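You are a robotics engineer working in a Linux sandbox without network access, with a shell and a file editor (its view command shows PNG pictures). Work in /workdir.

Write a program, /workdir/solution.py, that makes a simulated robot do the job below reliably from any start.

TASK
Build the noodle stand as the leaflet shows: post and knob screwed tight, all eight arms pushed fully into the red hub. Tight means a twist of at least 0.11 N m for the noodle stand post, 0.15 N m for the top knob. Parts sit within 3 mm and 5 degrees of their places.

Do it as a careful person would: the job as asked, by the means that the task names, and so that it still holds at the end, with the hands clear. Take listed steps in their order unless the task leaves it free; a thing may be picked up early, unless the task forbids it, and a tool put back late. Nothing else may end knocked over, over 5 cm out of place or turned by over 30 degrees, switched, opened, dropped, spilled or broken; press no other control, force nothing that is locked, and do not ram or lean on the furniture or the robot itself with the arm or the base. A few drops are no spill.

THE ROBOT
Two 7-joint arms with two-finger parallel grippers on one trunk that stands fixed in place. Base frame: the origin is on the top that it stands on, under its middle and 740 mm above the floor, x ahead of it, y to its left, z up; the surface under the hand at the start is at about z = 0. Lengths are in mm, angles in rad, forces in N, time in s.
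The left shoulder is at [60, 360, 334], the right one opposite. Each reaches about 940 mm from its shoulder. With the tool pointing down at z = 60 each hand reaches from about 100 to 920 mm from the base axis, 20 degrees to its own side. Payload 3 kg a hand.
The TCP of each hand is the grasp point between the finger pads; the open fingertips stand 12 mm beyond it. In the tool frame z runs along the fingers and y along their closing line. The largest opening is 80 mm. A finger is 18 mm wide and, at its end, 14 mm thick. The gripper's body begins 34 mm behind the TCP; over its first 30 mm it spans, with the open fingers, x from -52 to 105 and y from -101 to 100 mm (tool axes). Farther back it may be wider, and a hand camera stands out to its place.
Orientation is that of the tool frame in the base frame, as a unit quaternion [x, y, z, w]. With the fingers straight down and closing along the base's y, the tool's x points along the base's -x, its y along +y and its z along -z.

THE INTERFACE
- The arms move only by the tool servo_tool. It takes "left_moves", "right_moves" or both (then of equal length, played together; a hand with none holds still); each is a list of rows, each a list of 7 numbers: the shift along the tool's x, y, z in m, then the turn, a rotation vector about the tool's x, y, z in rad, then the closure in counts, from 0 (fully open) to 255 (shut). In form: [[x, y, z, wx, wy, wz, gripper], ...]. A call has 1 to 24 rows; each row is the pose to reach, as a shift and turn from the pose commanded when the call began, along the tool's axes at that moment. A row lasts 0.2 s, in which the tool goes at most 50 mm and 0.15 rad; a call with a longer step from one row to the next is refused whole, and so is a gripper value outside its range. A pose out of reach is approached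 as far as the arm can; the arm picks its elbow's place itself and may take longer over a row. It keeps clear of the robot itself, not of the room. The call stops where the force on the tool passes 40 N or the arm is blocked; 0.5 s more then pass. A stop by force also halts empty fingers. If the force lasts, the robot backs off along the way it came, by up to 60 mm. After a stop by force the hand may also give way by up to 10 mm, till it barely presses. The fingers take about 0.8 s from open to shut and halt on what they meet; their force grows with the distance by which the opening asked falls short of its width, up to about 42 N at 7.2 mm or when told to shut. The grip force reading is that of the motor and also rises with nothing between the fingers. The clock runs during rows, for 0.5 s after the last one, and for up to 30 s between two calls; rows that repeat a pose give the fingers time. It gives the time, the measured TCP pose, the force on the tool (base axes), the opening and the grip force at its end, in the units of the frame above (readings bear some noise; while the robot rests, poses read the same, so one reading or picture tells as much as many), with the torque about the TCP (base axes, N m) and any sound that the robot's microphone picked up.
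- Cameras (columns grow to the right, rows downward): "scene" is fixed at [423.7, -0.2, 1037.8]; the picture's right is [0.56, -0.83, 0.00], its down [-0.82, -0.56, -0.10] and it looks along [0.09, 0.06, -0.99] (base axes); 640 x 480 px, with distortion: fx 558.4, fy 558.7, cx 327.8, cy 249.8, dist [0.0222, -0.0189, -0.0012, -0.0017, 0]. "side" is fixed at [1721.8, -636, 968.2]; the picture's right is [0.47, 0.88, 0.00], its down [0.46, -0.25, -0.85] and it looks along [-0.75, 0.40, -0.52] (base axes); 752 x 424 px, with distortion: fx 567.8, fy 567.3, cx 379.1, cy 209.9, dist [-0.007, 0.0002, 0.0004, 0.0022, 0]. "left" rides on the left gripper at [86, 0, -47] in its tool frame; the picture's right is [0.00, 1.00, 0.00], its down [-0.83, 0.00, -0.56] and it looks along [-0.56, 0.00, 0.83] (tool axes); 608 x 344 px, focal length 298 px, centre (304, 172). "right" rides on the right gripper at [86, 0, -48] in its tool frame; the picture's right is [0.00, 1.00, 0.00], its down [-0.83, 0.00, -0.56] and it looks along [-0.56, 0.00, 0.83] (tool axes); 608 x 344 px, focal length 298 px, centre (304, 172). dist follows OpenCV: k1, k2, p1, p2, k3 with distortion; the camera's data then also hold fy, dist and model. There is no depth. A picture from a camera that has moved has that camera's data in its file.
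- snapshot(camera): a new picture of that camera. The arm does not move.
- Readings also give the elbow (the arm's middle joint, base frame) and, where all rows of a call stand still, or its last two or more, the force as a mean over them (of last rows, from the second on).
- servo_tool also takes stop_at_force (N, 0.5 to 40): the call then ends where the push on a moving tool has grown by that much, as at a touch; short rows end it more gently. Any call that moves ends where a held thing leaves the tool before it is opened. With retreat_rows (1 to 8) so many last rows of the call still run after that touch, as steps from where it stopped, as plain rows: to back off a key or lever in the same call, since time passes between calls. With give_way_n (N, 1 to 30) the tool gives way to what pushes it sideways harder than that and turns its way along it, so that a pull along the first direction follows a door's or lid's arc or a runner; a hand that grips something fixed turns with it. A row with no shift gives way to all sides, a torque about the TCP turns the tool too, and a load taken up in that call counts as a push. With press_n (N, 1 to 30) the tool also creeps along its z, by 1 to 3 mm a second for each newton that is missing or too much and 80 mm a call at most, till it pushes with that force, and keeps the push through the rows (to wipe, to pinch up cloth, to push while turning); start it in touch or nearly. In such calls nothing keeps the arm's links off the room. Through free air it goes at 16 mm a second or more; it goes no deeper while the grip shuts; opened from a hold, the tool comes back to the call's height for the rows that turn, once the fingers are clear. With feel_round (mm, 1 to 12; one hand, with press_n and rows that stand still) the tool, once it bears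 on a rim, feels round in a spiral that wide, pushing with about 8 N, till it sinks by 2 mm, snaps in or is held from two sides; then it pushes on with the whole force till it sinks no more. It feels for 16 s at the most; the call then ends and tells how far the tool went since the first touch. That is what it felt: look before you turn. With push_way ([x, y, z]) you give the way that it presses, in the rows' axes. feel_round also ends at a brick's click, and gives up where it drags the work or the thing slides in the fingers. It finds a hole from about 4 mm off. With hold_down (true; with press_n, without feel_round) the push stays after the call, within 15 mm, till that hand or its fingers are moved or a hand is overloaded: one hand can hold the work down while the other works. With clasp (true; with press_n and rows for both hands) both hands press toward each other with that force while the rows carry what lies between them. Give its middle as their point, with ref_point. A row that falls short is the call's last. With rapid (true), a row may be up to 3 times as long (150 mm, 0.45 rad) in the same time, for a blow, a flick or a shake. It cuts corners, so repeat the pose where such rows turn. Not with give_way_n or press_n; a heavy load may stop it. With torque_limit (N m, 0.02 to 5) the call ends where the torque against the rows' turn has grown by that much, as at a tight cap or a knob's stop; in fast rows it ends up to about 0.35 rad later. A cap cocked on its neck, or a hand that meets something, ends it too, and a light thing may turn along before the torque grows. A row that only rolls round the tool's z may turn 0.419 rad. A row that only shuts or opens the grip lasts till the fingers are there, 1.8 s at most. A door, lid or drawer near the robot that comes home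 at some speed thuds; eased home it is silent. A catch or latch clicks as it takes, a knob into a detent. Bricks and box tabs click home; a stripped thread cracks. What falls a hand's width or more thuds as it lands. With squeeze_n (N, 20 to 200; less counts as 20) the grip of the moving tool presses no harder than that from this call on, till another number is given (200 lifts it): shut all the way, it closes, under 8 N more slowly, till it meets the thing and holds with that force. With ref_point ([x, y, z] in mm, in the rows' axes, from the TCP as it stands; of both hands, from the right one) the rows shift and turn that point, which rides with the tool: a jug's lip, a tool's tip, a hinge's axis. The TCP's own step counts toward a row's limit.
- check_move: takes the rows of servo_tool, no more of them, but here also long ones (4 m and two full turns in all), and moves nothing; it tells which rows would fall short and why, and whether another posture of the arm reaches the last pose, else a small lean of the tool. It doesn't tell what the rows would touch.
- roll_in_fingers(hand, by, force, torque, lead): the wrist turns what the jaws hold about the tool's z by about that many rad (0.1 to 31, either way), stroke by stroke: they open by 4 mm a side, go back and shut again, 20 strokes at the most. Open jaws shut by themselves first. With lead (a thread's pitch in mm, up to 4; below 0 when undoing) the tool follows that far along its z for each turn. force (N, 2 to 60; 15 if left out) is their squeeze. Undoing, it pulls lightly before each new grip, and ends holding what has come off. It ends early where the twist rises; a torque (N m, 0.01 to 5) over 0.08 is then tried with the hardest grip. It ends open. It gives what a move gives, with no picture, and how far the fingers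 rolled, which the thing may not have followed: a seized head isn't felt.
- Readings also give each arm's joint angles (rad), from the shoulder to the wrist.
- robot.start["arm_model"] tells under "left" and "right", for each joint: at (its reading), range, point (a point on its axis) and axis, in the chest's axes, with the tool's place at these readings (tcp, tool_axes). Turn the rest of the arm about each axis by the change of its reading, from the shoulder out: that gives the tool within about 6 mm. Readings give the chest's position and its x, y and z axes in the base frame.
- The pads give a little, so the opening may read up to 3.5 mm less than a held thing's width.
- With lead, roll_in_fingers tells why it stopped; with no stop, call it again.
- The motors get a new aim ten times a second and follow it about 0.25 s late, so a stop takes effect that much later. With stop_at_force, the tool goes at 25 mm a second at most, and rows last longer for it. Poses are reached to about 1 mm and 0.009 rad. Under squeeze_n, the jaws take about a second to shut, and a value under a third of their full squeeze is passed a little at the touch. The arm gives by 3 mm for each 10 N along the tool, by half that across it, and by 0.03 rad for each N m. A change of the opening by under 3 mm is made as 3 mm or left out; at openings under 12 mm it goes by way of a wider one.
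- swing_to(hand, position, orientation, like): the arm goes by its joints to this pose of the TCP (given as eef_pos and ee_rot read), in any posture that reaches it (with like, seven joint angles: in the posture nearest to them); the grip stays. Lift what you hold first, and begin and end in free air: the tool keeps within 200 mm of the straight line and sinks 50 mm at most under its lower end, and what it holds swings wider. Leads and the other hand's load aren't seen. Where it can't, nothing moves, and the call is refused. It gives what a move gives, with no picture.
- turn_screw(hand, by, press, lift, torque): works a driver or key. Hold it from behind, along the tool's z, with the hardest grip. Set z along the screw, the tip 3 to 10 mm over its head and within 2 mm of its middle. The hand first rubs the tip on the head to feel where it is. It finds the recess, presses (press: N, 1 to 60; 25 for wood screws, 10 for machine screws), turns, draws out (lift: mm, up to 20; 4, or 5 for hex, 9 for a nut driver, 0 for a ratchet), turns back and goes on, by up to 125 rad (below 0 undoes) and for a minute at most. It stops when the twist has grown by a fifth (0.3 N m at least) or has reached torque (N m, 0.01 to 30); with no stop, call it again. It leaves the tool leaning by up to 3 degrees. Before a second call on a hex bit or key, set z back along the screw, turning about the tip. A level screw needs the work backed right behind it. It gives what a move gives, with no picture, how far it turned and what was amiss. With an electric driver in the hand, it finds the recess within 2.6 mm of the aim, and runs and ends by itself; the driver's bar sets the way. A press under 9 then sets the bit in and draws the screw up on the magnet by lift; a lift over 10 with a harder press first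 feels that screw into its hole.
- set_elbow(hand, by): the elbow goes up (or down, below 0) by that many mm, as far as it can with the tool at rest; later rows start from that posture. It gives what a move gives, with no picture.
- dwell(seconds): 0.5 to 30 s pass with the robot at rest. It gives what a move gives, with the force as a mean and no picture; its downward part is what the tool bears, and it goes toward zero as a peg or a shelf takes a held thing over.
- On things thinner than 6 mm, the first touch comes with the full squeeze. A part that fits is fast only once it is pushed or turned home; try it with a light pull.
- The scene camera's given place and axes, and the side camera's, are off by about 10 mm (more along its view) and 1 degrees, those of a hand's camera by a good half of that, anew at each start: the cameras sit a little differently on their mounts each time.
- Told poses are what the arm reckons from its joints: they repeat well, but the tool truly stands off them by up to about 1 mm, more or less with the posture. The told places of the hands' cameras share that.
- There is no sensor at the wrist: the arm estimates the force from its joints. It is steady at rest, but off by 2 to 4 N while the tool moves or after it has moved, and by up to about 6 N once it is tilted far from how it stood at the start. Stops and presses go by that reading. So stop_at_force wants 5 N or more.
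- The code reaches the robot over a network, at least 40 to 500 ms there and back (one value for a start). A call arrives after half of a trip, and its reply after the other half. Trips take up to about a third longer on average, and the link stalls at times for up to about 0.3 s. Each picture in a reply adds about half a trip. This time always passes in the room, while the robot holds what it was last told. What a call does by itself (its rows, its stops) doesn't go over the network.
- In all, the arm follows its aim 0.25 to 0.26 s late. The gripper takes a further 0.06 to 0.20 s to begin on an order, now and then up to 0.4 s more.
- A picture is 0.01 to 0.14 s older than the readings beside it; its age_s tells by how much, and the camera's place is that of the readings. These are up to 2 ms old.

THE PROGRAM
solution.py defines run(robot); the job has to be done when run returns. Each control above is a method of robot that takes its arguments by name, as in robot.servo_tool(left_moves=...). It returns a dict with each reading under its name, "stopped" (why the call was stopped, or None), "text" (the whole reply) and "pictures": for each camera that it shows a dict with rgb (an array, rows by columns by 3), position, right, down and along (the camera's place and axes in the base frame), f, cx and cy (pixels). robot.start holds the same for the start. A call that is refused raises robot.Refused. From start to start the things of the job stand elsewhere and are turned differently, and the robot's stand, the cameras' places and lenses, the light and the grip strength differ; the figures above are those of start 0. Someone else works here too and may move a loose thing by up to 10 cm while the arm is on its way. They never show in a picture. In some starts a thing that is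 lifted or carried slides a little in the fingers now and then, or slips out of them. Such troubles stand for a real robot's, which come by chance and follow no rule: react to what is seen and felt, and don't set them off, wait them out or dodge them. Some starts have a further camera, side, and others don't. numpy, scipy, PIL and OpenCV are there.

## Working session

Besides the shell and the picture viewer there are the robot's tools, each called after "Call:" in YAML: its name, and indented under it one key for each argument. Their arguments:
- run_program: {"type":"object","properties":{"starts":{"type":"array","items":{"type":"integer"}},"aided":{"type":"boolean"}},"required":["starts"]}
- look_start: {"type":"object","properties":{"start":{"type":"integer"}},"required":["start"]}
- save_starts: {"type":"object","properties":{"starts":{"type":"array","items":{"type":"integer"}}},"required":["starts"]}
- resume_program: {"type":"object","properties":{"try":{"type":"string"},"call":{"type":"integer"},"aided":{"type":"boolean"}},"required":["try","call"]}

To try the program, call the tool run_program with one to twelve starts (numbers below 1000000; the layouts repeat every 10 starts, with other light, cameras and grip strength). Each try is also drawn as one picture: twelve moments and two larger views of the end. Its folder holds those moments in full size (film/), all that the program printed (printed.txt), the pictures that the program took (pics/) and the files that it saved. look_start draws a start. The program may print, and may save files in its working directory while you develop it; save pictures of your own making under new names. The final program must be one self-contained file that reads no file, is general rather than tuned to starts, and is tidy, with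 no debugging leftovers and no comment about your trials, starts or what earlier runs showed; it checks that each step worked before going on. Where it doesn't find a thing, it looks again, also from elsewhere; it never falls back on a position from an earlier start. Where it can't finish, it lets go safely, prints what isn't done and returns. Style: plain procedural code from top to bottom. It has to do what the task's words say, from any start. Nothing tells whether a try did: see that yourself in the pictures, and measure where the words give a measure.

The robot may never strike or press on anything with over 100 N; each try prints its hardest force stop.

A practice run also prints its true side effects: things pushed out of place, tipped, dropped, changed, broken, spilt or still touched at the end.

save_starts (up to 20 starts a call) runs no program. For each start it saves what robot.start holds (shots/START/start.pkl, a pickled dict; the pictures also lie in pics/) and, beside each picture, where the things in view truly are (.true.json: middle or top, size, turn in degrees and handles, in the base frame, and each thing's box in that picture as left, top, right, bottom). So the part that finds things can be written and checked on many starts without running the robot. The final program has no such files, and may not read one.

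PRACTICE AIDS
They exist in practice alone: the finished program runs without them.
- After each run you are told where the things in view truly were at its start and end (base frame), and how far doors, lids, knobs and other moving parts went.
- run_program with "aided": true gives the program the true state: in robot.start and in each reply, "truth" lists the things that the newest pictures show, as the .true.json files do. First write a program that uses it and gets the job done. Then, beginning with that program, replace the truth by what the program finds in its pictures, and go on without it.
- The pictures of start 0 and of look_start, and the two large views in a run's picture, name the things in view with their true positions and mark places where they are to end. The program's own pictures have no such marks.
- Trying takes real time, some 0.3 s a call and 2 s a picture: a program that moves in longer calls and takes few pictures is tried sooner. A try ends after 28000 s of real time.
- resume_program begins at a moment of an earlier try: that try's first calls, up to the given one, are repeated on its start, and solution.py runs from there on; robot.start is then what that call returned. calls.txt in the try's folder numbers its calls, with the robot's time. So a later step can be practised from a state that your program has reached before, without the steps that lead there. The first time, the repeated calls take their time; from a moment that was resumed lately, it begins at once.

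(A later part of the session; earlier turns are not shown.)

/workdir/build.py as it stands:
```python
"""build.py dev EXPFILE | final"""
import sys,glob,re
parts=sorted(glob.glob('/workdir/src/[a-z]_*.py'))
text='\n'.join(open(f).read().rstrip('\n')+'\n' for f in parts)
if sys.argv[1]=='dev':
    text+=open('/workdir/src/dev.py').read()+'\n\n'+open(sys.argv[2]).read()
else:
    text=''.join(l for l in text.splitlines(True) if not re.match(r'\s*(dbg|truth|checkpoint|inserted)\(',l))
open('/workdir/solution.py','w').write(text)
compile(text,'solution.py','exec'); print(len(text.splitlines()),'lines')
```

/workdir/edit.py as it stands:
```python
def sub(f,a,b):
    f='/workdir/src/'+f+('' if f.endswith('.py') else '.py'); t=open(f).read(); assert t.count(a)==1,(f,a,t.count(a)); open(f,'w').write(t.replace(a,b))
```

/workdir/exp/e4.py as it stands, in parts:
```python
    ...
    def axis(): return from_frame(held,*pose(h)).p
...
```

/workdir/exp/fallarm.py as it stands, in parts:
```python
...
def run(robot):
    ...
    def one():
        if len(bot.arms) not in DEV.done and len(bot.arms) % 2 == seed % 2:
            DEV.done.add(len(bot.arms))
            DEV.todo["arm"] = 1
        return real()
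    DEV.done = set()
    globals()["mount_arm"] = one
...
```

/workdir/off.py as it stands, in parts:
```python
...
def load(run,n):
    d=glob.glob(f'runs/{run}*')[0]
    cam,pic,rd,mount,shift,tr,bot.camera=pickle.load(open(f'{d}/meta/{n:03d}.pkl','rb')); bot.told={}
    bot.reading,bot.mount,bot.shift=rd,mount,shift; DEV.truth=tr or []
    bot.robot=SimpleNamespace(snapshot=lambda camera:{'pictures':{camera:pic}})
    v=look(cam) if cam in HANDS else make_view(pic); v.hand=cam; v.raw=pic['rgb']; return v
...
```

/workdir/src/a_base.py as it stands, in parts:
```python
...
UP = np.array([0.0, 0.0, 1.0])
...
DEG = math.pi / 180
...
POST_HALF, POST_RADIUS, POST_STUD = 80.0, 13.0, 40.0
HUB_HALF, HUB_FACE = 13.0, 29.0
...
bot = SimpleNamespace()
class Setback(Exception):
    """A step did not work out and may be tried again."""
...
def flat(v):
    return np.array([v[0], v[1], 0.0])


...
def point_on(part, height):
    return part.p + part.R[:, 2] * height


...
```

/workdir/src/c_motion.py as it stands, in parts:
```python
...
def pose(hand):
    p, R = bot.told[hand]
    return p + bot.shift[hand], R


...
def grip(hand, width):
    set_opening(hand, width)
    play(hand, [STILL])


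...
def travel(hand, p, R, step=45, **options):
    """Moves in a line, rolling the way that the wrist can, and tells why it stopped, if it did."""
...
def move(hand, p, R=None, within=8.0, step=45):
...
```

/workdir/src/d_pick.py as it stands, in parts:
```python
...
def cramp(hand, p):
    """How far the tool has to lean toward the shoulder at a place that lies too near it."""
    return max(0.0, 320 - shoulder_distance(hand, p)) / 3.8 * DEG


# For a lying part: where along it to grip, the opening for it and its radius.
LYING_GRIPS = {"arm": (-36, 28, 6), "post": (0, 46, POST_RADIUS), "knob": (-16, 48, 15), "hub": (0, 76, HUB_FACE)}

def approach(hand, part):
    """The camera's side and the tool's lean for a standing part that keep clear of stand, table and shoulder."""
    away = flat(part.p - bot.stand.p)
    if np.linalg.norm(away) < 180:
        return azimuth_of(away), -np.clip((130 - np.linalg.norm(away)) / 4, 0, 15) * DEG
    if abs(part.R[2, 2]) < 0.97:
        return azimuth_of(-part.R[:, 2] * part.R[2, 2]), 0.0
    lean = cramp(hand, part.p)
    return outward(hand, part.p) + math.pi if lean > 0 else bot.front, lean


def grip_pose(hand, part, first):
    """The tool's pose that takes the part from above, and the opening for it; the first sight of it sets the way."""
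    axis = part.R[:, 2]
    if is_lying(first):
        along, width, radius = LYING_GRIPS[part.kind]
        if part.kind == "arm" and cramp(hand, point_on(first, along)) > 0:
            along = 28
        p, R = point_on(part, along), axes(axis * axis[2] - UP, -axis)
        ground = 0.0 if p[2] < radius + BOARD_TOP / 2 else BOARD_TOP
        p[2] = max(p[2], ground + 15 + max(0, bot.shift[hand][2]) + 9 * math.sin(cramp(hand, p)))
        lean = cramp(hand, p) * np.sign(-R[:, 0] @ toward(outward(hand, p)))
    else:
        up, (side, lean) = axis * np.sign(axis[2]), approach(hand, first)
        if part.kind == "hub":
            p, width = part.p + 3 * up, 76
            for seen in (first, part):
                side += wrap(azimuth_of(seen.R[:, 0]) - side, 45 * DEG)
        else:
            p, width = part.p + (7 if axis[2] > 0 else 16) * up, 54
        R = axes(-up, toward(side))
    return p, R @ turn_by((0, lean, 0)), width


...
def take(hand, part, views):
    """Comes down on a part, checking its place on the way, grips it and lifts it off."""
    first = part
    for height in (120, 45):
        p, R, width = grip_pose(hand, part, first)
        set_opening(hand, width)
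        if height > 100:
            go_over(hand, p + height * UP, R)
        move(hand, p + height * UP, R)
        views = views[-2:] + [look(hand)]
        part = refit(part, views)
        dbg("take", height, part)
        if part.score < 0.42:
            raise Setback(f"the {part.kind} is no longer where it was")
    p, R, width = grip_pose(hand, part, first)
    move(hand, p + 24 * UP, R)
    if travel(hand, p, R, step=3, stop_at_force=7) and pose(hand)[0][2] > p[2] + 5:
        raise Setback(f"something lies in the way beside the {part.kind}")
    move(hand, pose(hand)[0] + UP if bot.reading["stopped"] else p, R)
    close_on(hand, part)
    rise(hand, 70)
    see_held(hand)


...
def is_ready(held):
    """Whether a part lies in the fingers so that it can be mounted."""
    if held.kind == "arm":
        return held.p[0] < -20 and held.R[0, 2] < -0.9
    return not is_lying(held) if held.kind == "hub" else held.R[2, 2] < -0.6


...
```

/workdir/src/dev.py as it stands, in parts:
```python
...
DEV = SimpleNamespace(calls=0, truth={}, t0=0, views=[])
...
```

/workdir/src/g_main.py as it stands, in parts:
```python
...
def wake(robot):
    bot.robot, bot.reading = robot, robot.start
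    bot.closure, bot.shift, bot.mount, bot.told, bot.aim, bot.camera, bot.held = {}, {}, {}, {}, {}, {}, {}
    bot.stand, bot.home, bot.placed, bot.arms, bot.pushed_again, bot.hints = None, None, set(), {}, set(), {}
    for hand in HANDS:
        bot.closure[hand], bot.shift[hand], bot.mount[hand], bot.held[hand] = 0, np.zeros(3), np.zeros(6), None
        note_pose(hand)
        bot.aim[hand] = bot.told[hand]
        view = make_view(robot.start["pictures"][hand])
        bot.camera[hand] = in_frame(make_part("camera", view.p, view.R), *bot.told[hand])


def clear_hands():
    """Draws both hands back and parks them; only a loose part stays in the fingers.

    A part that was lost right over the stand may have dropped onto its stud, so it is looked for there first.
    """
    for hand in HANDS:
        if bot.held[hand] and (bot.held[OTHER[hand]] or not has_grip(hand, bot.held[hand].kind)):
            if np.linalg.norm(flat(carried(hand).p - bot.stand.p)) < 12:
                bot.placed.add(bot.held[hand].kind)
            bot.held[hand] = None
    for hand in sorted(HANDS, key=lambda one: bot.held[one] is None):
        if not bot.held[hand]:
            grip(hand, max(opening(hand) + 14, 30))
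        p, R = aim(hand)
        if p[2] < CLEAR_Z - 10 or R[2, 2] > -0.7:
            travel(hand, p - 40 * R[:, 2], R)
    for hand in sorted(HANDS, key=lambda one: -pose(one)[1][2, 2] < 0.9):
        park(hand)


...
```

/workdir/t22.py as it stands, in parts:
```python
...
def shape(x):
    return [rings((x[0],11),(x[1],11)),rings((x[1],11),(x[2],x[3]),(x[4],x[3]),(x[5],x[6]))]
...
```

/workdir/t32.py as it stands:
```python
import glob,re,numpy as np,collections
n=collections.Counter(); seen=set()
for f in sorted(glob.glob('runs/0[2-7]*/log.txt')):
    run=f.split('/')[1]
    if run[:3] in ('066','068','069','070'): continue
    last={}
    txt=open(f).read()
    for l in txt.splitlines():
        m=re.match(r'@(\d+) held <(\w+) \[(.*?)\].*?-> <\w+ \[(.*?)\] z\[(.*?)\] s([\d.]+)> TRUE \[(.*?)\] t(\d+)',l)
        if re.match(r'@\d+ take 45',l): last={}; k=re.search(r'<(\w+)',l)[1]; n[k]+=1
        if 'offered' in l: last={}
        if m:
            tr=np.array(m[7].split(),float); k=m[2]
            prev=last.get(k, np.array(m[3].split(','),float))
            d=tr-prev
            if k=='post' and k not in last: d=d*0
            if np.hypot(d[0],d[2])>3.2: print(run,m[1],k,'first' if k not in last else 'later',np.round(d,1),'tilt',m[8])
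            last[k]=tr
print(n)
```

```bash
cd /workdir && python3 t32.py | awk 'NR<=70' | cut -c1-70
```

```text
032_start3 397 arm later [0.4 2.3 3.4] tilt 86
033_start8 299 arm first [ 2.2  1.3 -2.9] tilt 90
035_start6 280 arm later [ 0.2 -0.5  3.4] tilt 86
035_start6 317 arm first [-3.3 -0.4  0.7] tilt 90
037_start18 267 arm later [-3.5 -1.3 -0.3] tilt 90
037_start18 389 arm later [-3.5 -1.7  0. ] tilt 90
040_start29 544 arm later [0.7 0.8 5.6] tilt 83
042_start34 320 arm later [-1.   2.   3.1] tilt 85
042_start34 356 arm later [-0.2 -0.1  3.5] tilt 81
042_start34 552 arm first [-0.4 -0.3 -3.3] tilt 90
045_start34 181 knob later [-5.   0.  -0.6] tilt 4
045_start34 522 arm later [0.4 0.5 5.1] tilt 85
045_start34 708 arm later [1.  0.3 4.3] tilt 84
045_start40 502 arm first [-0.2 -1.6  5.2] tilt 83
045_start46 276 arm later [-3.6  0.   0.6] tilt 89
045_start46 341 arm later [-3.4 -0.6 -0.4] tilt 90
045_start46 403 arm later [-3.3 -0.8 -0.8] tilt 90
045_start46 443 arm first [3.3 2.1 0.1] tilt 90
047_start40 810 arm first [-1.6 -1.4  5. ] tilt 85
047_start44 328 knob later [-0.2 -1.3  3.3] tilt 90
047_start45 501 arm later [0.1 2.  3.7] tilt 85
048_start47 386 arm later [0.1 0.3 3.6] tilt 83
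048_start47 772 arm later [ 1.2 -0.9  3.9] tilt 85
048_start49 713 arm first [ 0.8  0.5 -3.3] tilt 90
048_start50 282 arm first [ 3.8 -0.9 -1.5] tilt 89
048_start50 362 arm first [ 4.   0.1 -1.3] tilt 88
048_start50 442 arm first [ 3.9 -0.4 -1.2] tilt 89
048_start50 522 arm first [ 3.9 -0.6 -1.1] tilt 89
050_start69 57 post later [ 1.1 -0.3 -3.1] tilt 1
063_start4073 134 hub first [-0.1  0.3 44.3] tilt 1
063_start4073 402 arm later [-2.5  1.7  2.8] tilt 85
063_start4073 464 arm later [-1.9  0.4  3.8] tilt 85
063_start9078 350 arm later [-3.6  0.7  0.3] tilt 89
063_start9078 474 arm later [-3.1  0.6  2.4] tilt 87
063_start9078 649 arm first [-2.9  0.2  1.4] tilt 90
067_start110 171 knob first [ 2.7 -0.9 -1.8] tilt 0
067_start111 727 arm later [0.8 0.5 3.7] tilt 86
067_start113 374 arm first [-3.1 -0.1  3. ] tilt 90
067_start113 436 arm first [-3.1 -0.8  3.6] tilt 90
067_start116 271 arm first [-3.8 -0.9  2.4] tilt 90
067_start116 333 arm first [-3.9 -1.3  1.5] tilt 90
067_start116 395 arm first [-3.5 -0.5  2.2] tilt 90
067_start116 457 arm first [-4.4 -0.9  2.6] tilt 90
071_start2 57 post later [ 0.7  0.4 -3.3] tilt 0
071_start6 344 knob later [-3.  -0.3  4.4] tilt 3
073_start8 775 arm first [ 2.1  1.7 -3.7] tilt 90
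Counter({'arm': 539, 'knob': 110, 'hub': 104, 'post': 88})
```

```bash
cd /workdir && cp -r src src_bak7 && python3 - <<'E'
from edit import sub
t=open('src/d_pick.py').read()
a=t.index('# For a lying part: where along'); b=t.index('def approach(')
t=t[:a]+'''def blocks_at(part):
    """How often the fingers have met something beside a part that lay here."""
    return sum(np.linalg.norm(part.p - p) < 14 for p in bot.blocks)


def lying_grip(hand, part):
    """Where along a lying part to grip, the opening for it and its radius; a block leads to another grip."""
    blocks = blocks_at(part)
    if part.kind == "arm":
        spots = [-36, -68, 28, 72, 0] if cramp(hand, point_on(part, -36)) == 0 else [28, 0, 72, -36]
        spots.sort(key=lambda along: -min(245, np.linalg.norm(flat(point_on(part, along) - bot.stand.p))))
        return spots[blocks % len(spots)], 19 if blocks else 28, 6
    if part.kind == "post":
        return (0, -30, 15)[blocks % 3], 34 if blocks else 46, POST_RADIUS
    return (-16, 36 if blocks else 48, 15) if part.kind == "knob" else (0, 76, HUB_FACE)


'''+t[b:]
open('src/d_pick.py','w').write(t)
sub('d_pick','''        along, width, radius = LYING_GRIPS[part.kind]
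        if part.kind == "arm" and cramp(hand, point_on(first, along)) > 0:
            along = 28
''','''        along, width, radius = lying_grip(hand, first)
''')
sub('d_pick','''        up, (side, lean) = axis * np.sign(axis[2]), approach(hand, first)
''','''        up, (side, lean) = axis * np.sign(axis[2]), approach(hand, first)
        side += (0, 45, -45, 90)[blocks_at(first) % 4] * DEG
''')
sub('d_pick','''    if travel(hand, p, R, step=3, stop_at_force=7) and pose(hand)[0][2] > p[2] + 5:
''','''    if travel(hand, p, R, step=3, stop_at_force=7) and pose(hand)[0][2] > p[2] + 5:
        bot.blocks.append(part.p)
''')
sub('d_pick','''        return held.p[0] < -20 and held.R[0, 2] < -0.9''','''        return -52 < held.p[0] < -20 and held.R[0, 2] < -0.9''')
sub('g_main','''bot.pushed_again, bot.hints = None, None, set(), {}, set(), {}
''','''bot.pushed_again = None, None, set(), {}, set()
    bot.hints, bot.blocks = {}, []
''')
sub('g_main','''                bot.placed.add(bot.held[hand].kind)
            bot.held[hand] = None
''','''                bot.placed.add(bot.held[hand].kind)
            bot.hints[bot.held[hand].kind], bot.held[hand] = [], None
''')
E
grep -n "see_held\|held.p\[0\]" src/*.py | head -20; grep -n "bot.placed.add\|\"arm\" in" src/*.py
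```

```text
src/d_pick.py:192:    see_held(hand)
src/d_pick.py:261:def see_held(hand):
src/d_pick.py:296:    see_held(giver)
src/d_pick.py:323:    see_held(giver)
src/d_pick.py:351:        return -52 < held.p[0] < -20 and held.R[0, 2] < -0.9
src/e_post.py:126:        see_held(hand)
src/e_post.py:165:    bot.placed.add(kind)
src/e_post.py:236:        bot.placed.add("hub")
src/g_main.py:25:                bot.placed.add(bot.held[hand].kind)
```

```bash
cd /workdir && python3 - <<'E'
from edit import sub
sub('d_pick','''        spots.sort(key=lambda along: -min(245, np.linalg.norm(flat(point_on(part, along) - bot.stand.p))))
''','''        if np.linalg.norm(flat(part.p - bot.stand.p)) < 200:
            spots.sort(key=lambda along: -np.linalg.norm(point_on(part, along) - bot.stand.p))
''')
t=open('exp/fallarm.py').read()
t=t.replace('''        return real()
''','''        if any("drying" in t["name"] and t["centre"][2] < -100 for t in DEV.truth) and len(bot.arms) >= 8 - sum("drying" in t["name"] and t["centre"][2] < -100 for t in DEV.truth):
            raise Setback("HARNESS: the rest is on the floor")
        return real()
''')
open('exp/fallarm.py','w').write(t)
E
python3 build.py dev exp/fallarm.py
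```

```text
1773 lines
```

Call:
run_program:
  starts: [0,2,3,5,8,11]
  aided: true

```text
start 0: the program ran to its end; ended at 1530 s after 1116 calls; force stops 0; side effects: none; picture: runs/074_start0/film.png
truly, at the start (base frame, mm): noodle stand foot middle [434.0, -7.0, 20.0], turned 112.0 degrees; arm hub middle [242.0, 79.0, 22.0], turned 135.0 degrees; drying arm middle [695.0, -112.0, 23.0], turned 48.0 degrees; drying arm middle [666.0, -143.0, 23.0], turned 48.0 degrees; drying arm middle [638.0, -174.0, 23.0], turned 48.0 degrees; drying arm middle [610.0, -205.0, 23.0], turned 48.0 degrees; drying arm middle [332.0, 263.0, 23.0], turned -135.0 degrees; drying arm middle [302.0, 233.0, 23.0], turned -135.0 degrees; drying arm middle [273.0, 204.0, 23.0], turned -135.0 degrees; drying arm middle [243.0, 174.0, 23.0], turned -135.0 degrees; noodle stand post middle [575.0, -256.0, 30.0], turned 48.0 degrees; top knob middle [166.0, 183.0, 28.0], turned -173.0 degrees; left noodle board middle [626.0, -193.0, 13.0], turned 138.0 degrees; right noodle board middle [254.0, 191.0, 11.0], turned 135.0 degrees; small yellow t-shirt middle [528.0, -574.0, 38.0], its own corners (two of the hem, then the upper outer ends) [[519.0, -566.0, 27.0], [523.0, -589.0, 5.0], [585.0, -548.0, 5.0], [499.0, -661.0, 7.0]], the middle of its top edge [566.0, -622.0, 5.0], 18% lying open
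truly, at the end (base frame, mm): noodle stand foot middle [434.0, -5.0, 20.0], turned 62.0 degrees; arm hub middle [434.0, -4.0, 199.0], turned -179.0 degrees; drying arm middle [502.0, -71.0, 196.0], turned 35.0 degrees; drying arm middle [367.0, -72.0, 196.0], turned 139.0 degrees; drying arm middle [433.0, 91.0, 196.0], turned 170.0 degrees; drying arm middle [365.0, 62.0, 196.0], turned -145.0 degrees; drying arm middle [465.0, 100.0, 6.0], turned 90.0 degrees; drying arm middle [529.0, -2.0, 196.0], turned -78.0 degrees; drying arm middle [435.0, -99.0, 196.0], turned 178.0 degrees; drying arm middle [338.0, -5.0, 196.0], turned 101.0 degrees; noodle stand post middle [434.0, -5.0, 126.0], turned 176.0 degrees; top knob middle [434.0, -5.0, 231.0], turned -138.0 degrees; small yellow t-shirt middle [528.0, -574.0, 38.0], its own corners (two of the hem, then the upper outer ends) [[519.0, -566.0, 27.0], [523.0, -589.0, 5.0], [585.0, -548.0, 5.0], [499.0, -661.0, 7.0]], the middle of its top edge [566.0, -622.0, 5.0], 18% lying open; ironing basket middle [536.0, -577.0, 23.0], turned -135.0 degrees
DROP arm [291.8, 184.3, 69.3] stand [434.  -6.] -> []
setback: the left hand does not hold the arm
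DROP arm [450.2, 99.9, 389.8] stand [434.  -5.] -> [([465.0, 100.0, 6.0], 90, 90.0)]
setback: the left hand does not hold the arm
DROP arm [692.3, -169.9, 70.2] stand [433.  -7.] -> [([665.0, -140.0, 15.0], 90, -152.0), ([465.0, 100.0, 6.0], 90, 90.0)]
setback: the right hand does not hold the arm
setback: the arm does not go into the hole
setback: the arm lies too near the stand
setback: the arm lies too near the stand
setback: the arm lies too near the stand
setback: the arm lies too near the stand
setback: the arm lies too near the stand
setback: the arm lies too near the stand
setback: the arm lies too near the stand
not done: arms (7 of 8 arms are in)

start 2: the program ran to its end; ended at 1548 s after 1061 calls; force stops 0; side effects: none; picture: runs/074_start2/film.png
truly, at the start (base frame, mm): noodle stand foot middle [572.0, -129.0, 20.0], turned 12.0 degrees; arm hub middle [404.0, 126.0, 22.0], turned 178.0 degrees; drying arm middle [627.0, -393.0, 23.0], turned -1.0 degrees; drying arm middle [585.0, -392.0, 23.0], turned -1.0 degrees; drying arm middle [543.0, -391.0, 23.0], turned -1.0 degrees; drying arm middle [501.0, -390.0, 23.0], turned -1.0 degrees; drying arm middle [619.0, 148.0, 23.0], turned -180.0 degrees; drying arm middle [577.0, 148.0, 23.0], turned -180.0 degrees; drying arm middle [535.0, 148.0, 23.0], turned -180.0 degrees; drying arm middle [493.0, 148.0, 23.0], turned -180.0 degrees; noodle stand post middle [440.0, -398.0, 30.0], turned -1.0 degrees; top knob middle [418.0, 270.0, 28.0], turned -94.0 degrees; right noodle board middle [513.0, 152.0, 11.0], turned 90.0 degrees; left noodle board middle [521.0, -395.0, 13.0], turned 89.0 degrees; noodle stand leaflet middle [218.0, -46.0, 133.0], turned 94.0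 degrees
truly, at the end (base frame, mm): noodle stand foot middle [571.0, -129.0, 20.0], turned 59.0 degrees; arm hub middle [571.0, -129.0, 199.0], turned -37.0 degrees; drying arm middle [665.0, -115.0, 196.0], turned 87.0 degrees; drying arm middle [476.0, -141.0, 196.0], turned 96.0 degrees; drying arm middle [583.0, -223.0, 196.0], turned -3.0 degrees; drying arm middle [557.0, -34.0, 196.0], turned -2.0 degrees; drying arm middle [514.0, -205.0, 196.0], turned -26.0 degrees; drying arm middle [494.0, -72.0, 196.0], turned -116.0 degrees; drying arm middle [628.0, -53.0, 196.0], turned 154.0 degrees; drying arm middle [647.0, -185.0, 196.0], turned -116.0 degrees; noodle stand post middle [571.0, -129.0, 126.0], turned -86.0 degrees; top knob middle [571.0, -129.0, 231.0], turned 165.0 degrees; left noodle board middle [519.0, -395.0, 13.0], turned 89.0 degrees; small yellow t-shirt middle [167.0, -580.0, 38.0], its own corners (two of the hem, then the upper outer ends) [[166.0, -568.0, 27.0], [153.0, -586.0, 5.0], [226.0, -602.0, 5.0], [85.0, -620.0, 7.0]], the middle of its top edge [160.0, -641.0, 5.0], 18% lying open; ironing basket middle [170.0, -587.0, 23.0], turned 180.0 degrees
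setback: the views of the foot do not agree
DROP arm [582.5, -428.6, 68.1] stand [ 573. -131.] -> []
setback: the right hand does not hold the arm
DROP arm [722.4, -276.8, 200.7] stand [ 572. -130.] -> [([699.0, -250.0, 6.0], 90, 47.0)]
setback: the right hand does not hold the arm
setback: the arm does not go into the hole
DROP arm [575.7, 185.0, 68.9] stand [ 572. -128.] -> []
setback: the left hand does not hold the arm
DROP arm [492.1, 187.4, 253.2] stand [ 570. -128.] -> []
setback: the left hand does not hold the arm
the stand is built

start 3: the program ran to its end; ended at 2080 s after 1482 calls; force stops 0; side effects: none; picture: runs/074_start3/film.png
truly, at the start (base frame, mm): noodle stand foot middle [475.0, -120.0, 20.0], turned 82.0 degrees; arm hub middle [427.0, 85.0, 22.0], turned 90.0 degrees; drying arm middle [609.0, -372.0, 23.0], turned 2.0 degrees; drying arm middle [567.0, -374.0, 23.0], turned 2.0 degrees; drying arm middle [525.0, -375.0, 23.0], turned 2.0 degrees; drying arm middle [483.0, -376.0, 23.0], turned 2.0 degrees; drying arm middle [621.0, 151.0, 23.0], turned 180.0 degrees; drying arm middle [579.0, 151.0, 23.0], turned 180.0 degrees; drying arm middle [537.0, 151.0, 23.0], turned 180.0 degrees; drying arm middle [495.0, 151.0, 23.0], turned 180.0 degrees; noodle stand post middle [422.0, -387.0, 30.0], turned 2.0 degrees; top knob middle [409.0, 176.0, 28.0], turned 72.0 degrees; right noodle board middle [515.0, 155.0, 11.0], turned 90.0 degrees; left noodle board middle [503.0, -380.0, 13.0], turned 92.0 degrees; noodle stand leaflet middle [186.0, -11.0, 133.0], turned 84.0 degrees
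truly, at the end (base frame, mm): noodle stand foot middle [475.0, -123.0, 20.0], turned -26.0 degrees; arm hub middle [475.0, -123.0, 199.0], turned 76.0 degrees; drying arm middle [451.0, -216.0, 196.0], turned -26.0 degrees; drying arm middle [383.0, -99.0, 196.0], turned 74.0 degrees; drying arm middle [500.0, -31.0, 196.0], turned 154.0 degrees; drying arm middle [567.0, -149.0, 196.0], turned -95.0 degrees; drying arm middle [557.0, -75.0, 196.0], turned 131.0 degrees; drying arm middle [571.0, -67.0, 19.0], turned 162.0 degrees; drying arm middle [523.0, -206.0, 196.0], turned 41.0 degrees; drying arm middle [393.0, -172.0, 196.0], turned 131.0 degrees; noodle stand post middle [475.0, -123.0, 126.0], turned 112.0 degrees; top knob middle [475.0, -123.0, 231.0], turned 170.0 degrees; left noodle board middle [502.0, -380.0, 13.0], turned 92.0 degrees; small yellow t-shirt middle [167.0, -579.0, 38.0], its own corners (two of the hem, then the upper outer ends) [[167.0, -568.0, 27.0], [153.0, -586.0, 5.0], [226.0, -602.0, 5.0], [85.0, -620.0, 7.0]], the middle of its top edge [160.0, -641.0, 5.0], 18% lying open; ironing basket middle [170.0, -587.0, 23.0], turned -180.0 degrees
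DROP arm [482.4, -413.7, 69.5] stand [ 476. -120.] -> []
setback: the right hand does not hold the arm
DROP arm [571.6, -428.2, 253.9] stand [ 475. -120.] -> [([447.0, -372.0, 15.0], 90, -173.0)]
setback: the right hand does not hold the arm
DROP arm [664.3, -10.4, 253.3] stand [ 474. -120.] -> [([623.0, -32.0, 6.0], 90, 119.0)]
setback: the left hand does not hold the arm
DROP arm [607.7, -43.7, 200.6] stand [ 475. -122.] -> [([570.0, -67.0, 19.0], 99, 162.0)]
setback: the arm did not stay in its hole
setback: the arm lies too near the stand
setback: the arm lies too near the stand
setback: no loose arm is to be seen
setback: no loose arm is to be seen
setback: no loose arm is to be seen
setback: no loose arm is to be seen
setback: no loose arm is to be seen
not done: arms (7 of 8 arms are in)

start 5: the program ran to its end; ended at 1571 s after 952 calls; force stops 0; side effects: none; picture: runs/074_start5/film.png
truly, at the start (base frame, mm): noodle stand foot middle [508.0, -111.0, 20.0], turned 106.0 degrees; arm hub middle [346.0, 123.0, 22.0], turned 93.0 degrees; drying arm middle [571.0, -371.0, 23.0], turned 0.0 degrees; drying arm middle [529.0, -371.0, 23.0], turned 0.0 degrees; drying arm middle [487.0, -371.0, 23.0], turned 0.0 degrees; drying arm middle [445.0, -371.0, 23.0], turned 0.0 degrees; drying arm middle [571.0, 151.0, 23.0], turned -180.0 degrees; drying arm middle [529.0, 151.0, 23.0], turned -180.0 degrees; drying arm middle [487.0, 151.0, 23.0], turned -180.0 degrees; drying arm middle [445.0, 151.0, 23.0], turned -180.0 degrees; noodle stand post middle [384.0, -380.0, 30.0], turned 0.0 degrees; top knob middle [389.0, 232.0, 28.0], turned -155.0 degrees; left noodle board middle [465.0, -375.0, 13.0], turned 90.0 degrees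; right noodle board middle [465.0, 155.0, 11.0], turned 90.0 degrees
truly, at the end (base frame, mm): noodle stand foot middle [509.0, -109.0, 20.0], turned -3.0 degrees; arm hub middle [508.0, -109.0, 199.0], turned 80.0 degrees; drying arm middle [564.0, -369.0, 19.0], turned 11.0 degrees; drying arm middle [542.0, -396.0, 18.0], turned -159.0 degrees; drying arm middle [586.0, -55.0, 196.0], turned 114.0 degrees; drying arm middle [453.0, -32.0, 196.0], turned -155.0 degrees; drying arm middle [563.0, -187.0, 196.0], turned 46.0 degrees; drying arm middle [431.0, -165.0, 196.0], turned -44.0 degrees; drying arm middle [487.0, 177.0, 22.0], turned 178.0 degrees; drying arm middle [460.0, 171.0, 15.0], turned -180.0 degrees; noodle stand post middle [509.0, -109.0, 126.0], turned 113.0 degrees; top knob middle [509.0, -109.0, 231.0], turned -48.0 degrees; left noodle board middle [468.0, -374.0, 13.0], turned 90.0 degrees; small yellow t-shirt middle [117.0, -579.0, 38.0], its own corners (two of the hem, then the upper outer ends) [[117.0, -568.0, 27.0], [103.0, -586.0, 5.0], [176.0, -602.0, 5.0], [35.0, -620.0, 7.0]], the middle of its top edge [110.0, -641.0, 5.0], 18% lying open; ironing basket middle [120.0, -587.0, 23.0], turned -180.0 degrees
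DROP arm [530.4, -436.6, 70.4] stand [ 512. -114.] -> [([542.0, -396.0, 18.0], 92, 11.0)]
setback: the right hand does not hold the arm
setback: something lies in the way beside the arm
setback: something lies in the way beside the arm
DROP arm [483.9, 215.2, 254.0] stand [ 509. -108.] -> [([541.0, -397.0, 18.0], 92, 8.0), ([485.0, 179.0, 22.0], 89, 175.0)]
setback: the left hand does not hold the arm
setback: something lies in the way beside the arm
setback: something lies in the way beside the arm
DROP arm [439.6, 210.1, 70.3] stand [ 508. -109.] -> [([561.0, -369.0, 19.0], 86, 16.0), ([540.0, -397.0, 18.0], 92, -1.0), ([485.0, 179.0, 22.0], 89, 174.0), ([460.0, 172.0, 15.0], 90, -180.0)]
setback: the left hand does not hold the arm
setback: something lies in the way beside the arm
setback: something lies in the way beside the arm
setback: the arm is no longer where it was
setback: the arm lies too near the stand
setback: something lies in the way beside the arm
setback: something lies in the way beside the arm
not done: arms (4 of 8 arms are in)

start 8: the program ran to its end; ended at 1580 s after 1132 calls; force stops 0; side effects: nt arm4 on the floor; picture: runs/074_start8/film.png
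truly, at the start (base frame, mm): noodle stand foot middle [572.0, -128.0, 20.0], turned 1.0 degrees; arm hub middle [430.0, -10.0, 22.0], turned -52.0 degrees; drying arm middle [625.0, -430.0, 23.0], turned -2.0 degrees; drying arm middle [583.0, -428.0, 23.0], turned -2.0 degrees; drying arm middle [541.0, -427.0, 23.0], turned -2.0 degrees; drying arm middle [499.0, -425.0, 23.0], turned -2.0 degrees; drying arm middle [621.0, 101.0, 23.0], turned 180.0 degrees; drying arm middle [579.0, 101.0, 23.0], turned 180.0 degrees; drying arm middle [537.0, 101.0, 23.0], turned 180.0 degrees; drying arm middle [495.0, 101.0, 23.0], turned 180.0 degrees; noodle stand post middle [438.0, -432.0, 30.0], turned -2.0 degrees; top knob middle [674.0, 152.0, 19.0], turned -26.0 degrees; right noodle board middle [515.0, 105.0, 11.0], turned 90.0 degrees; left noodle board middle [519.0, -430.0, 13.0], turned 88.0 degrees
truly, at the end (base frame, mm): noodle stand foot middle [572.0, -127.0, 20.0], turned -23.0 degrees; arm hub middle [572.0, -127.0, 199.0], turned 26.0 degrees; drying arm middle [529.0, -42.0, 196.0], turned -164.0 degrees; drying arm middle [564.0, -424.0, 15.0], turned 1.0 degrees; drying arm middle [548.0, -427.0, 23.0], turned -174.0 degrees; drying arm middle [485.0, -168.0, 196.0], turned 126.0 degrees; drying arm middle [1063.0, -444.0, -734.0], turned -129.0 degrees; drying arm middle [657.0, -86.0, 196.0], turned -65.0 degrees; drying arm middle [614.0, -213.0, 196.0], turned 37.0 degrees; drying arm middle [662.0, -158.0, 196.0], turned 82.0 degrees; noodle stand post middle [572.0, -127.0, 126.0], turned -157.0 degrees; top knob middle [572.0, -127.0, 231.0], turned 168.0 degrees; left noodle board middle [519.0, -430.0, 13.0], turned 88.0 degrees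; small yellow t-shirt middle [167.0, -629.0, 38.0], its own corners (two of the hem, then the upper outer ends) [[167.0, -618.0, 27.0], [153.0, -636.0, 5.0], [226.0, -652.0, 5.0], [85.0, -670.0, 7.0]], the middle of its top edge [160.0, -691.0, 5.0], 18% lying open; ironing basket middle [170.0, -637.0, 23.0], turned -180.0 degrees
DROP arm [581.2, -462.3, 69.8] stand [ 573. -129.] -> [([559.0, -425.0, 15.0], 90, 1.0)]
setback: the right hand does not hold the arm
setback: something lies in the way beside the arm
setback: something lies in the way beside the arm
DROP arm [695.2, 56.0, 255.6] stand [ 572. -127.] -> [([558.0, -425.0, 15.0], 90, 1.0), ([671.0, 8.0, 6.0], 90, 154.0)]
setback: the left hand does not hold the arm
setback: something lies in the way beside the arm
setback: something lies in the way beside the arm
setback: something lies in the way beside the arm
setback: the arm is no longer where it was
DROP arm [657.7, 2.0, 201.3] stand [ 573. -127.] -> [([564.0, -425.0, 15.0], 90, 0.0), ([635.0, -33.0, 18.0], 99, -175.0)]
setback: the arm did not stay in its hole
setback: something lies in the way beside the arm
setback: something lies in the way beside the arm
setback: something lies in the way beside the arm
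setback: something lies in the way beside the arm
setback: something lies in the way beside the arm
setback: something lies in the way beside the arm
setback: something lies in the way beside the arm
not done: arms (5 of 8 arms are in)

start 11: the program ran to its end; ended at 1478 s after 1070 calls; force stops 0; side effects: nt arm5 on the floor; picture: runs/074_start11/film.png
truly, at the start (base frame, mm): noodle stand foot middle [466.0, 20.0, 20.0], turned -125.0 degrees; arm hub middle [204.0, 63.0, 22.0], turned -148.0 degrees; drying arm middle [694.0, -102.0, 23.0], turned 48.0 degrees; drying arm middle [666.0, -133.0, 23.0], turned 48.0 degrees; drying arm middle [638.0, -164.0, 23.0], turned 48.0 degrees; drying arm middle [610.0, -195.0, 23.0], turned 48.0 degrees; drying arm middle [328.0, 257.0, 23.0], turned -136.0 degrees; drying arm middle [298.0, 227.0, 23.0], turned -136.0 degrees; drying arm middle [268.0, 198.0, 23.0], turned -136.0 degrees; drying arm middle [238.0, 168.0, 23.0], turned -136.0 degrees; noodle stand post middle [576.0, -247.0, 30.0], turned 48.0 degrees; top knob middle [117.0, 148.0, 28.0], turned -59.0 degrees; noodle stand leaflet middle [344.0, -260.0, 133.0], turned 134.0 degrees; left noodle board middle [626.0, -183.0, 13.0], turned 138.0 degrees
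truly, at the end (base frame, mm): noodle stand foot middle [465.0, 20.0, 20.0], turned -129.0 degrees; arm hub middle [464.0, 21.0, 199.0], turned -45.0 degrees; drying arm middle [464.0, 116.0, 196.0], turned 170.0 degrees; drying arm middle [532.0, -46.0, 196.0], turned 42.0 degrees; drying arm middle [530.0, 89.0, 196.0], turned -55.0 degrees; drying arm middle [397.0, 88.0, 196.0], turned -146.0 degrees; drying arm middle [559.0, 22.0, 196.0], turned -78.0 degrees; drying arm middle [937.0, 201.0, -734.0], turned 109.0 degrees; drying arm middle [369.0, 20.0, 196.0], turned 101.0 degrees; drying arm middle [465.0, -74.0, 196.0], turned -169.0 degrees; noodle stand post middle [465.0, 20.0, 126.0], turned -134.0 degrees; top knob middle [465.0, 20.0, 231.0], turned 48.0 degrees; small yellow t-shirt middle [528.0, -574.0, 38.0], its own corners (two of the hem, then the upper outer ends) [[519.0, -566.0, 27.0], [523.0, -589.0, 5.0], [585.0, -548.0, 5.0], [499.0, -661.0, 7.0]], the middle of its top edge [566.0, -622.0, 5.0], 18% lying open; ironing basket middle [536.0, -577.0, 23.0], turned -135.0 degrees; noodle stand leaflet middle [344.0, -260.0, 133.0], turned 134.0 degrees
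DROP arm [450.2, 100.1, 388.5] stand [466.  19.] -> [([897.0, 318.0, -734.0], 90, -71.0)]
setback: the left hand does not hold the arm
DROP arm [721.5, -180.0, 68.6] stand [466.  20.] -> [([683.0, -169.0, 18.0], 92, -153.0), ([937.0, 201.0, -734.0], 90, 109.0)]
setback: the right hand does not hold the arm
setback: something lies in the way beside the arm
setback: something lies in the way beside the arm
setback: something lies in the way beside the arm
DROP arm [427.1, 4.9, 389.0] stand [465.  20.] -> [([640.0, -162.0, 25.0], 92, 33.0), ([937.0, 201.0, -734.0], 90, 109.0)]
setback: HARNESS: the rest is on the floor
setback: HARNESS: the rest is on the floor
setback: HARNESS: the rest is on the floor
setback: HARNESS: the rest is on the floor
setback: HARNESS: the rest is on the floor
setback: HARNESS: the rest is on the floor
setback: HARNESS: the rest is on the floor
not done: arms (7 of 8 arms are in)
```

```bash
cd /workdir && for s in 5 8 11; do echo == $s; grep -B6 "SETBACK.*in the way" runs/074_start$s/log.txt | grep -E "take 45|stop_at_force" | awk '/take/{a=$5 $6 $7} /stop_at/{print a, "tcp", $4,$5,$6,$7,$8,$9,$13}' | head -14; done
```

```text
== 5
[571.5,-372.2,23.8] tcp [572.0, -407.3, 36.4] F[0.6, 0.1, 1.4] w27.6
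[541.4,-398.0,20.4] tcp [549.7, -431.6, 41.5] F[1.5, 0.8, 1.0] w27.8
[571.5,-373.1,24.6] tcp [572.6, -439.7, 35.2] F[0.2, 0.1, 1.5] w18.7
[540.5,-398.6,20.5] tcp [553.6, -464.2, 31.8] F[1.9, -1.4, 2.7] w18.7
[560.7,-370.2,20.3] tcp [557.4, -341.1, 39.0] F[0.7, 0.7, 1.5] w19.4
[539.8,-397.9,19.9] tcp [536.0, -368.8, 38.1] F[1.2, -0.6, 1.9] w19.4
[539.5,-397.1,20.0] tcp [528.1, -325.8, 34.6] F[1.3, -0.4, 1.3] w19.4
[459.3,171.2,13.9] tcp [460.1, 207.7, 40.8] F[0.6, -0.6, 2.2] w27.8
== 8
[559.6,-424.1,12.2] tcp [560.5, -458.6, 41.5] F[3.9, -1.8, -0.6] w27.9
[540.6,-428.5,21.6] tcp [542.7, -390.5, 33.3] F[1.8, -3.7, 0.2] w27.9
[541.6,-425.1,18.8] tcp [538.5, -492.6, 33.9] F[0.6, -1.4, 0.3] w19.6
[558.4,-424.9,13.0] tcp [558.5, -491.8, 41.2] F[0.8, -3.5, -0.5] w19.5
[541.7,-424.8,19.4] tcp [542.7, -395.9, 33.3] F[3.1, -1.5, -0.5] w18.9
[541.2,-426.5,24.6] tcp [544.5, -353.7, 33.0] F[0.2, -5.0, -1.0] w18.9
[566.0,-422.9,11.1] tcp [567.0, -393.7, 41.3] F[1.9, -2.3, 0.2] w18.7
[565.7,-424.7,16.2] tcp [566.6, -350.7, 33.5] F[-0.2, -2.0, 0.5] w18.7
[566.1,-424.2,12.4] tcp [566.9, -422.8, 41.5] F[-0.7, -1.4, -0.2] w18.7
[547.8,-426.0,20.2] tcp [547.6, -425.1, 33.5] F[-0.7, -3.7, -0.4] w18.7
[565.5,-424.6,14.9] tcp [565.0, -459.2, 41.4] F[0.6, -2.0, 0.5] w18.9
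[547.7,-426.8,23.4] tcp [551.8, -461.1, 33.1] F[0.3, -3.1, 0.7] w18.9
== 11
[637.5,-165.3,24.2] tcp [664.6, -188.6, 35.6] F[0.0, 0.2, 1.0] w28.0
[684.5,-168.1,19.2] tcp [707.1, -196.1, 40.0] F[0.4, 1.1, 0.2] w28.3
[640.3,-162.9,26.4] tcp [688.9, -210.5, 33.9] F[-0.2, -0.2, 1.0] w19.3
```

```bash
cd /workdir && python3 - <<'E'
from edit import sub
sub('d_pick','''        bot.blocks.append(part.p)
        raise Setback(f"something lies in the way beside the {part.kind}")
    move(hand, pose(hand)[0] + UP if bot.reading["stopped"] else p, R)
''','''        bot.blocks.append(part.p)
        if pose(hand)[0][2] - FINGERTIPS > part.p[2]:
            raise Setback(f"something lies in the way beside the {part.kind}")
    else:
        move(hand, pose(hand)[0] + UP if bot.reading["stopped"] else p, R)
''')
sub('a_base','PALM = 34.0','PALM, FINGERTIPS = 34.0, 12.0')
E
grep -l "leant" runs/0[4-7]*/log.txt | tr '\n' ' '; echo; grep -h "leant" runs/0[4-7]*/log.txt | sed -e 's/F\[.*w[0-9.]* q/ q/' | cut -c1-190 | head -14; grep -B8 "leant" runs/072_start4/log.txt | cut -c1-200 | head -12
```

```text
runs/042_start34/log.txt runs/045_start34/log.txt runs/047_start44/log.txt runs/067_start114/log.txt runs/067_start124/log.txt runs/070_start2/log.txt runs/070_start9/log.txt runs/071_start4/log.txt runs/072_start4/log.txt 
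   149 223.9 l1 [320.6, 200.8, 57.2]  q0.033,-0.016,0.182,0.012  | the left forearm leant on something, up to 6 N
   150 225.4 l1 [320.9, 201.0, 33.1]  q0.014,-0.04,0.089,0.028 {'stop_at_force': 7} | the left forearm leant on something, up to 4 N
   156 236.0 l1 [320.7, 200.9, 33.9]  q0.014,-0.049,0.086,0.035 {'stop_at_force': 7} | the left forearm leant on something, up to 5 N
   319 594.9 l1 [320.6, 200.1, 57.5]  q0.03,0.005,0.178,-0.009  | the left forearm leant on something, up to 6 N
   320 596.5 l1 [320.4, 200.4, 33.4]  q0.019,-0.007,0.084,0.002 {'stop_at_force': 7} | the left forearm leant on something, up to 7 N
   164 307.3 l1 [320.0, 200.3, 57.9]  q0.012,-0.012,0.176,0.01  | the left forearm leant on something, up to 5 N
   165 309.9 l8 [320.4, 199.9, 33.8]  q0.005,-0.023,0.087,0.016 {'stop_at_force': 7} | the left forearm leant on something, up to 6 N
   211 300.8 l1 [321.7, 199.8, 57.1]  q0.038,-0.005,0.164,0.0  | the left forearm leant on something, up to 6 N
   212 303.1 l9 [321.9, 199.9, 33.0]  q0.019,-0.026,0.072,0.014 {'stop_at_force': 7} | the left forearm leant on something, up to 6 N
   59 90.3 l11 [696.6, -41.2, 202.6]  q-1.237,0.089,-0.536,-1.878  | the left upper arm leant on something, up to 16 N
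   60 91.3 l3 [695.6, -43.3, 197.8]  q-1.234,0.105,-0.539,-1.871  | the left upper arm leant on something, up to 40 N / hardest press of base, trunk or arm so far: 38 N / stops so far: 1 / s
   61 93.0 l24 [694.7, -46.3, 191.5]  q-1.23,0.124,-0.541,-1.864 {'stop_at_force': 6} | the left upper arm leant on something, up to 47 N / hardest press of base, trunk or arm so far: 46 N /
   62 94.3 l1 [694.9, -46.4, 191.8]  q-1.23,0.126,-0.545,-1.862  | the left upper arm leant on something, up to 31 N / heard: thud / hardest press of base, trunk or arm so far: 46 N / stops 
   63 95.7 l3 [695.7, -44.4, 290.2]  q-1.306,-0.082,-0.473,-1.92  | the left upper arm leant on something, up to 31 N / heard: thud / hardest press of base, trunk or arm so far: 46 N / stops
   188 308.3 l1 [320.6, 201.7, 152.6] F[0.8, 1.2, 1.1] T[-0.16, 0.12, 0.15] w54.0 q0.028,0.017,0.583,-0.01  | 
   189 snap left
@189 take 120 <knob [321.0, 201.1, 17.6] z[-0.0, -0.0, -1.0] s0.72>
@190 EDGE left j4 0.07 q3 0.04 in take wrapped
   190 309.7 l2 [320.4, 201.3, 77.3] F[0.3, 0.6, 0.8] T[-0.05, 0.02, 0.17] w54.0 q0.037,0.0,0.264,-0.007  | 
   191 snap left
@191 take 45 <knob [321.4, 200.9, 18.1] z[0.0, -0.0, -1.0] s0.76>
   192 311.0 l1 [320.5, 201.3, 57.3] F[0.5, 0.4, 0.6] T[-0.03, -0.01, 0.03] w54.0 q0.035,-0.016,0.18,0.014  | 
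   193 313.5 l9 [321.7, 201.1, 32.4] F[0.6, -0.7, 1.4] T[0.02, 0.04, 0.13] w54.0 q0.014,-0.042,0.087,0.03 {'stop_at_force': 7} | the left forearm leant on something, up to 6 N
--
@258 seek [368.21 -27.95  24.  ] [<knob [363.4, -25.7, 16.3] z[0.875, -0.441, 0.199] s0.60>]
@258 room 15.000 0.000 15.000
```

```bash
cd /workdir && ls runs/072_start4/film | head -20; ls shots | head -30 | tr '\n' ' '; python3 - <<'E'
import pickle,glob,json
for n in (189,191):
    cam,pic,rd,*_=pickle.load(open(f'runs/072_start4/meta/{n}.pkl','rb')); print(rd['left_joint angles'],rd['left_elbow'])
for f in glob.glob('shots/4/pics/*scene*.true.json')+glob.glob('shots/4/pics/*side*.true.json'):
    d=json.load(open(f)); 
    for t in (d if isinstance(d,list) else d.get('things',[])):
        if 'drying' not in t['name']: print(t['name'],t.get('centre'),t.get('size'),t.get('yaw'))
E
grep -h "leaflet" runs/0[67]*_start{4,114,124}/printed.txt | head -2
```

```text
00_0s.png
01_36s.png
02_57s.png
03_92s.png
04_118s.png
05_169s.png
06_220s.png
07_306s.png
08_372s.png
09_478s.png
10_563s.png
11_638s.png
0 1 10 11 12 13 14 15 16 17 18 19 2 3 4 5 6 7 8 9 [0.522, -0.346, 0.028, 2.972, 0.017, 0.583, -0.01] [33.1, 373.0, 659.1]
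[0.511, -0.016, 0.037, 2.965, 0.0, 0.264, -0.007] [126.2, 319.1, 650.9]
noodle stand foot [488.0, -119.0, 20.0] [170.0, 170.0, 40.0] -86.0
arm hub [397.0, 48.0, 22.0] [58.0, 58.0, 26.0] -140.0
noodle stand post [432.0, -385.0, 30.0] [26.0, 26.0, 200.0] 5.0
top knob [321.0, 201.0, 19.0] [32.0, 32.0, 38.0] 171.0
right noodle board [515.0, 155.0, 11.0] [260.0, 250.0, 21.0] 90.0
left noodle board [512.0, -373.0, 13.0] [260.0, 250.0, 26.0] 95.0
noodle stand foot [488.0, -119.0, 20.0] [170.0, 170.0, 40.0] -86.0
arm hub [397.0, 48.0, 22.0] [58.0, 58.0, 26.0] -140.0
noodle stand post [432.0, -385.0, 30.0] [26.0, 26.0, 200.0] 5.0
top knob [321.0, 201.0, 19.0] [32.0, 32.0, 38.0] 171.0
right noodle board [515.0, 155.0, 11.0] [260.0, 250.0, 21.0] 90.0
left noodle board [512.0, -373.0, 13.0] [260.0, 250.0, 26.0] 95.0
```

```bash
cd /workdir && ls shots/4/pics; python3 - <<'E'
import cv2,glob
a=cv2.imread('runs/072_start4/film/07_306s.png'); print(a.shape)
b=cv2.imread(glob.glob('shots/4/pics/*scene.png')[0])
import numpy as np
H=480
a=cv2.resize(a,None,fx=H/a.shape[0],fy=H/a.shape[0])
cv2.imwrite('v/a.png',np.hstack([a,b]))
E
```

```text
000_left.json
000_left.png
000_left.true.json
000_right.json
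000_right.png
000_right.true.json
000_scene.json
000_scene.png
000_scene.true.json
000_side.json
000_side.png
000_side.true.json
(400, 640, 3)
```

View /workdir/v/a.png

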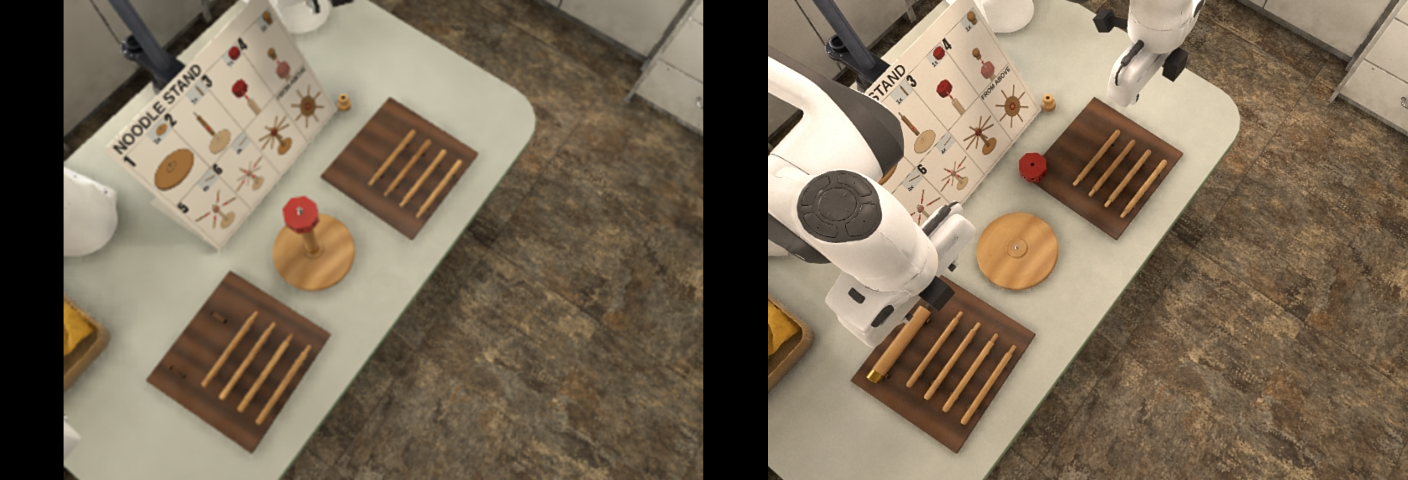

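```bash
cd /workdir && python3 - <<'E'
import pickle,glob,json
for s in range(10):
  for f in sorted(glob.glob(f'shots/{s}/pics/*.true.json')+glob.glob(f'shots/1{s}/pics/*.true.json')):
    d=json.load(open(f)); L=[t for t in (d if isinstance(d,list) else d.get('things',[])) if 'leaflet' in t['name']]
    if L: print(s,L[0]['centre'],L[0]['size'],L[0]['yaw']); break
for run in ('072_start4','071_start4','067_start114','067_start124'):
    last=None
    for f in sorted(glob.glob(f'runs/{run}/meta/*.pkl')):
        tr=pickle.load(open(f,'rb'))[5] or []
        for t in tr:
            if 'leaflet' in t['name'] and (t['centre'],t['yaw'])!=last: last=(t['centre'],t['yaw']); print(run,f[-7:-4],last,t['size'])
E
```

```text
0 [234.0, -226.0, 133.0] [420.0, 193.0, 265.0] 123.0
1 [344.0, -260.0, 133.0] [420.0, 193.0, 265.0] 134.0
2 [218.0, -46.0, 133.0] [420.0, 193.0, 265.0] 94.0
3 [186.0, -11.0, 133.0] [420.0, 193.0, 265.0] 84.0
4 [226.0, -29.0, 133.0] [420.0, 193.0, 265.0] 92.0
6 [210.0, -11.0, 133.0] [420.0, 193.0, 265.0] 87.0
7 [203.0, -37.0, 133.0] [420.0, 193.0, 265.0] 91.0
9 [221.0, -41.0, 133.0] [420.0, 193.0, 265.0] 103.0
072_start4 007 ([226.0, -29.0, 133.0], 92.0) [420.0, 193.0, 265.0]
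072_start4 203 ([214.0, -27.0, 133.0], 95.0) [420.0, 193.0, 265.0]
072_start4 265 ([211.0, -28.0, 133.0], 95.0) [420.0, 193.0, 265.0]
071_start4 007 ([226.0, -29.0, 133.0], 92.0) [420.0, 193.0, 265.0]
071_start4 168 ([213.0, -26.0, 133.0], 95.0) [420.0, 193.0, 265.0]
071_start4 362 ([207.0, -27.0, 133.0], 94.0) [420.0, 193.0, 265.0]
067_start114 008 ([226.0, -29.0, 133.0], 92.0) [420.0, 193.0, 265.0]
067_start114 169 ([213.0, -25.0, 133.0], 95.0) [420.0, 193.0, 265.0]
067_start124 008 ([226.0, -29.0, 133.0], 92.0) [420.0, 193.0, 265.0]
067_start124 216 ([214.0, -26.0, 133.0], 95.0) [420.0, 193.0, 265.0]
067_start124 381 ([204.0, -26.0, 133.0], 97.0) [420.0, 193.0, 265.0]
```

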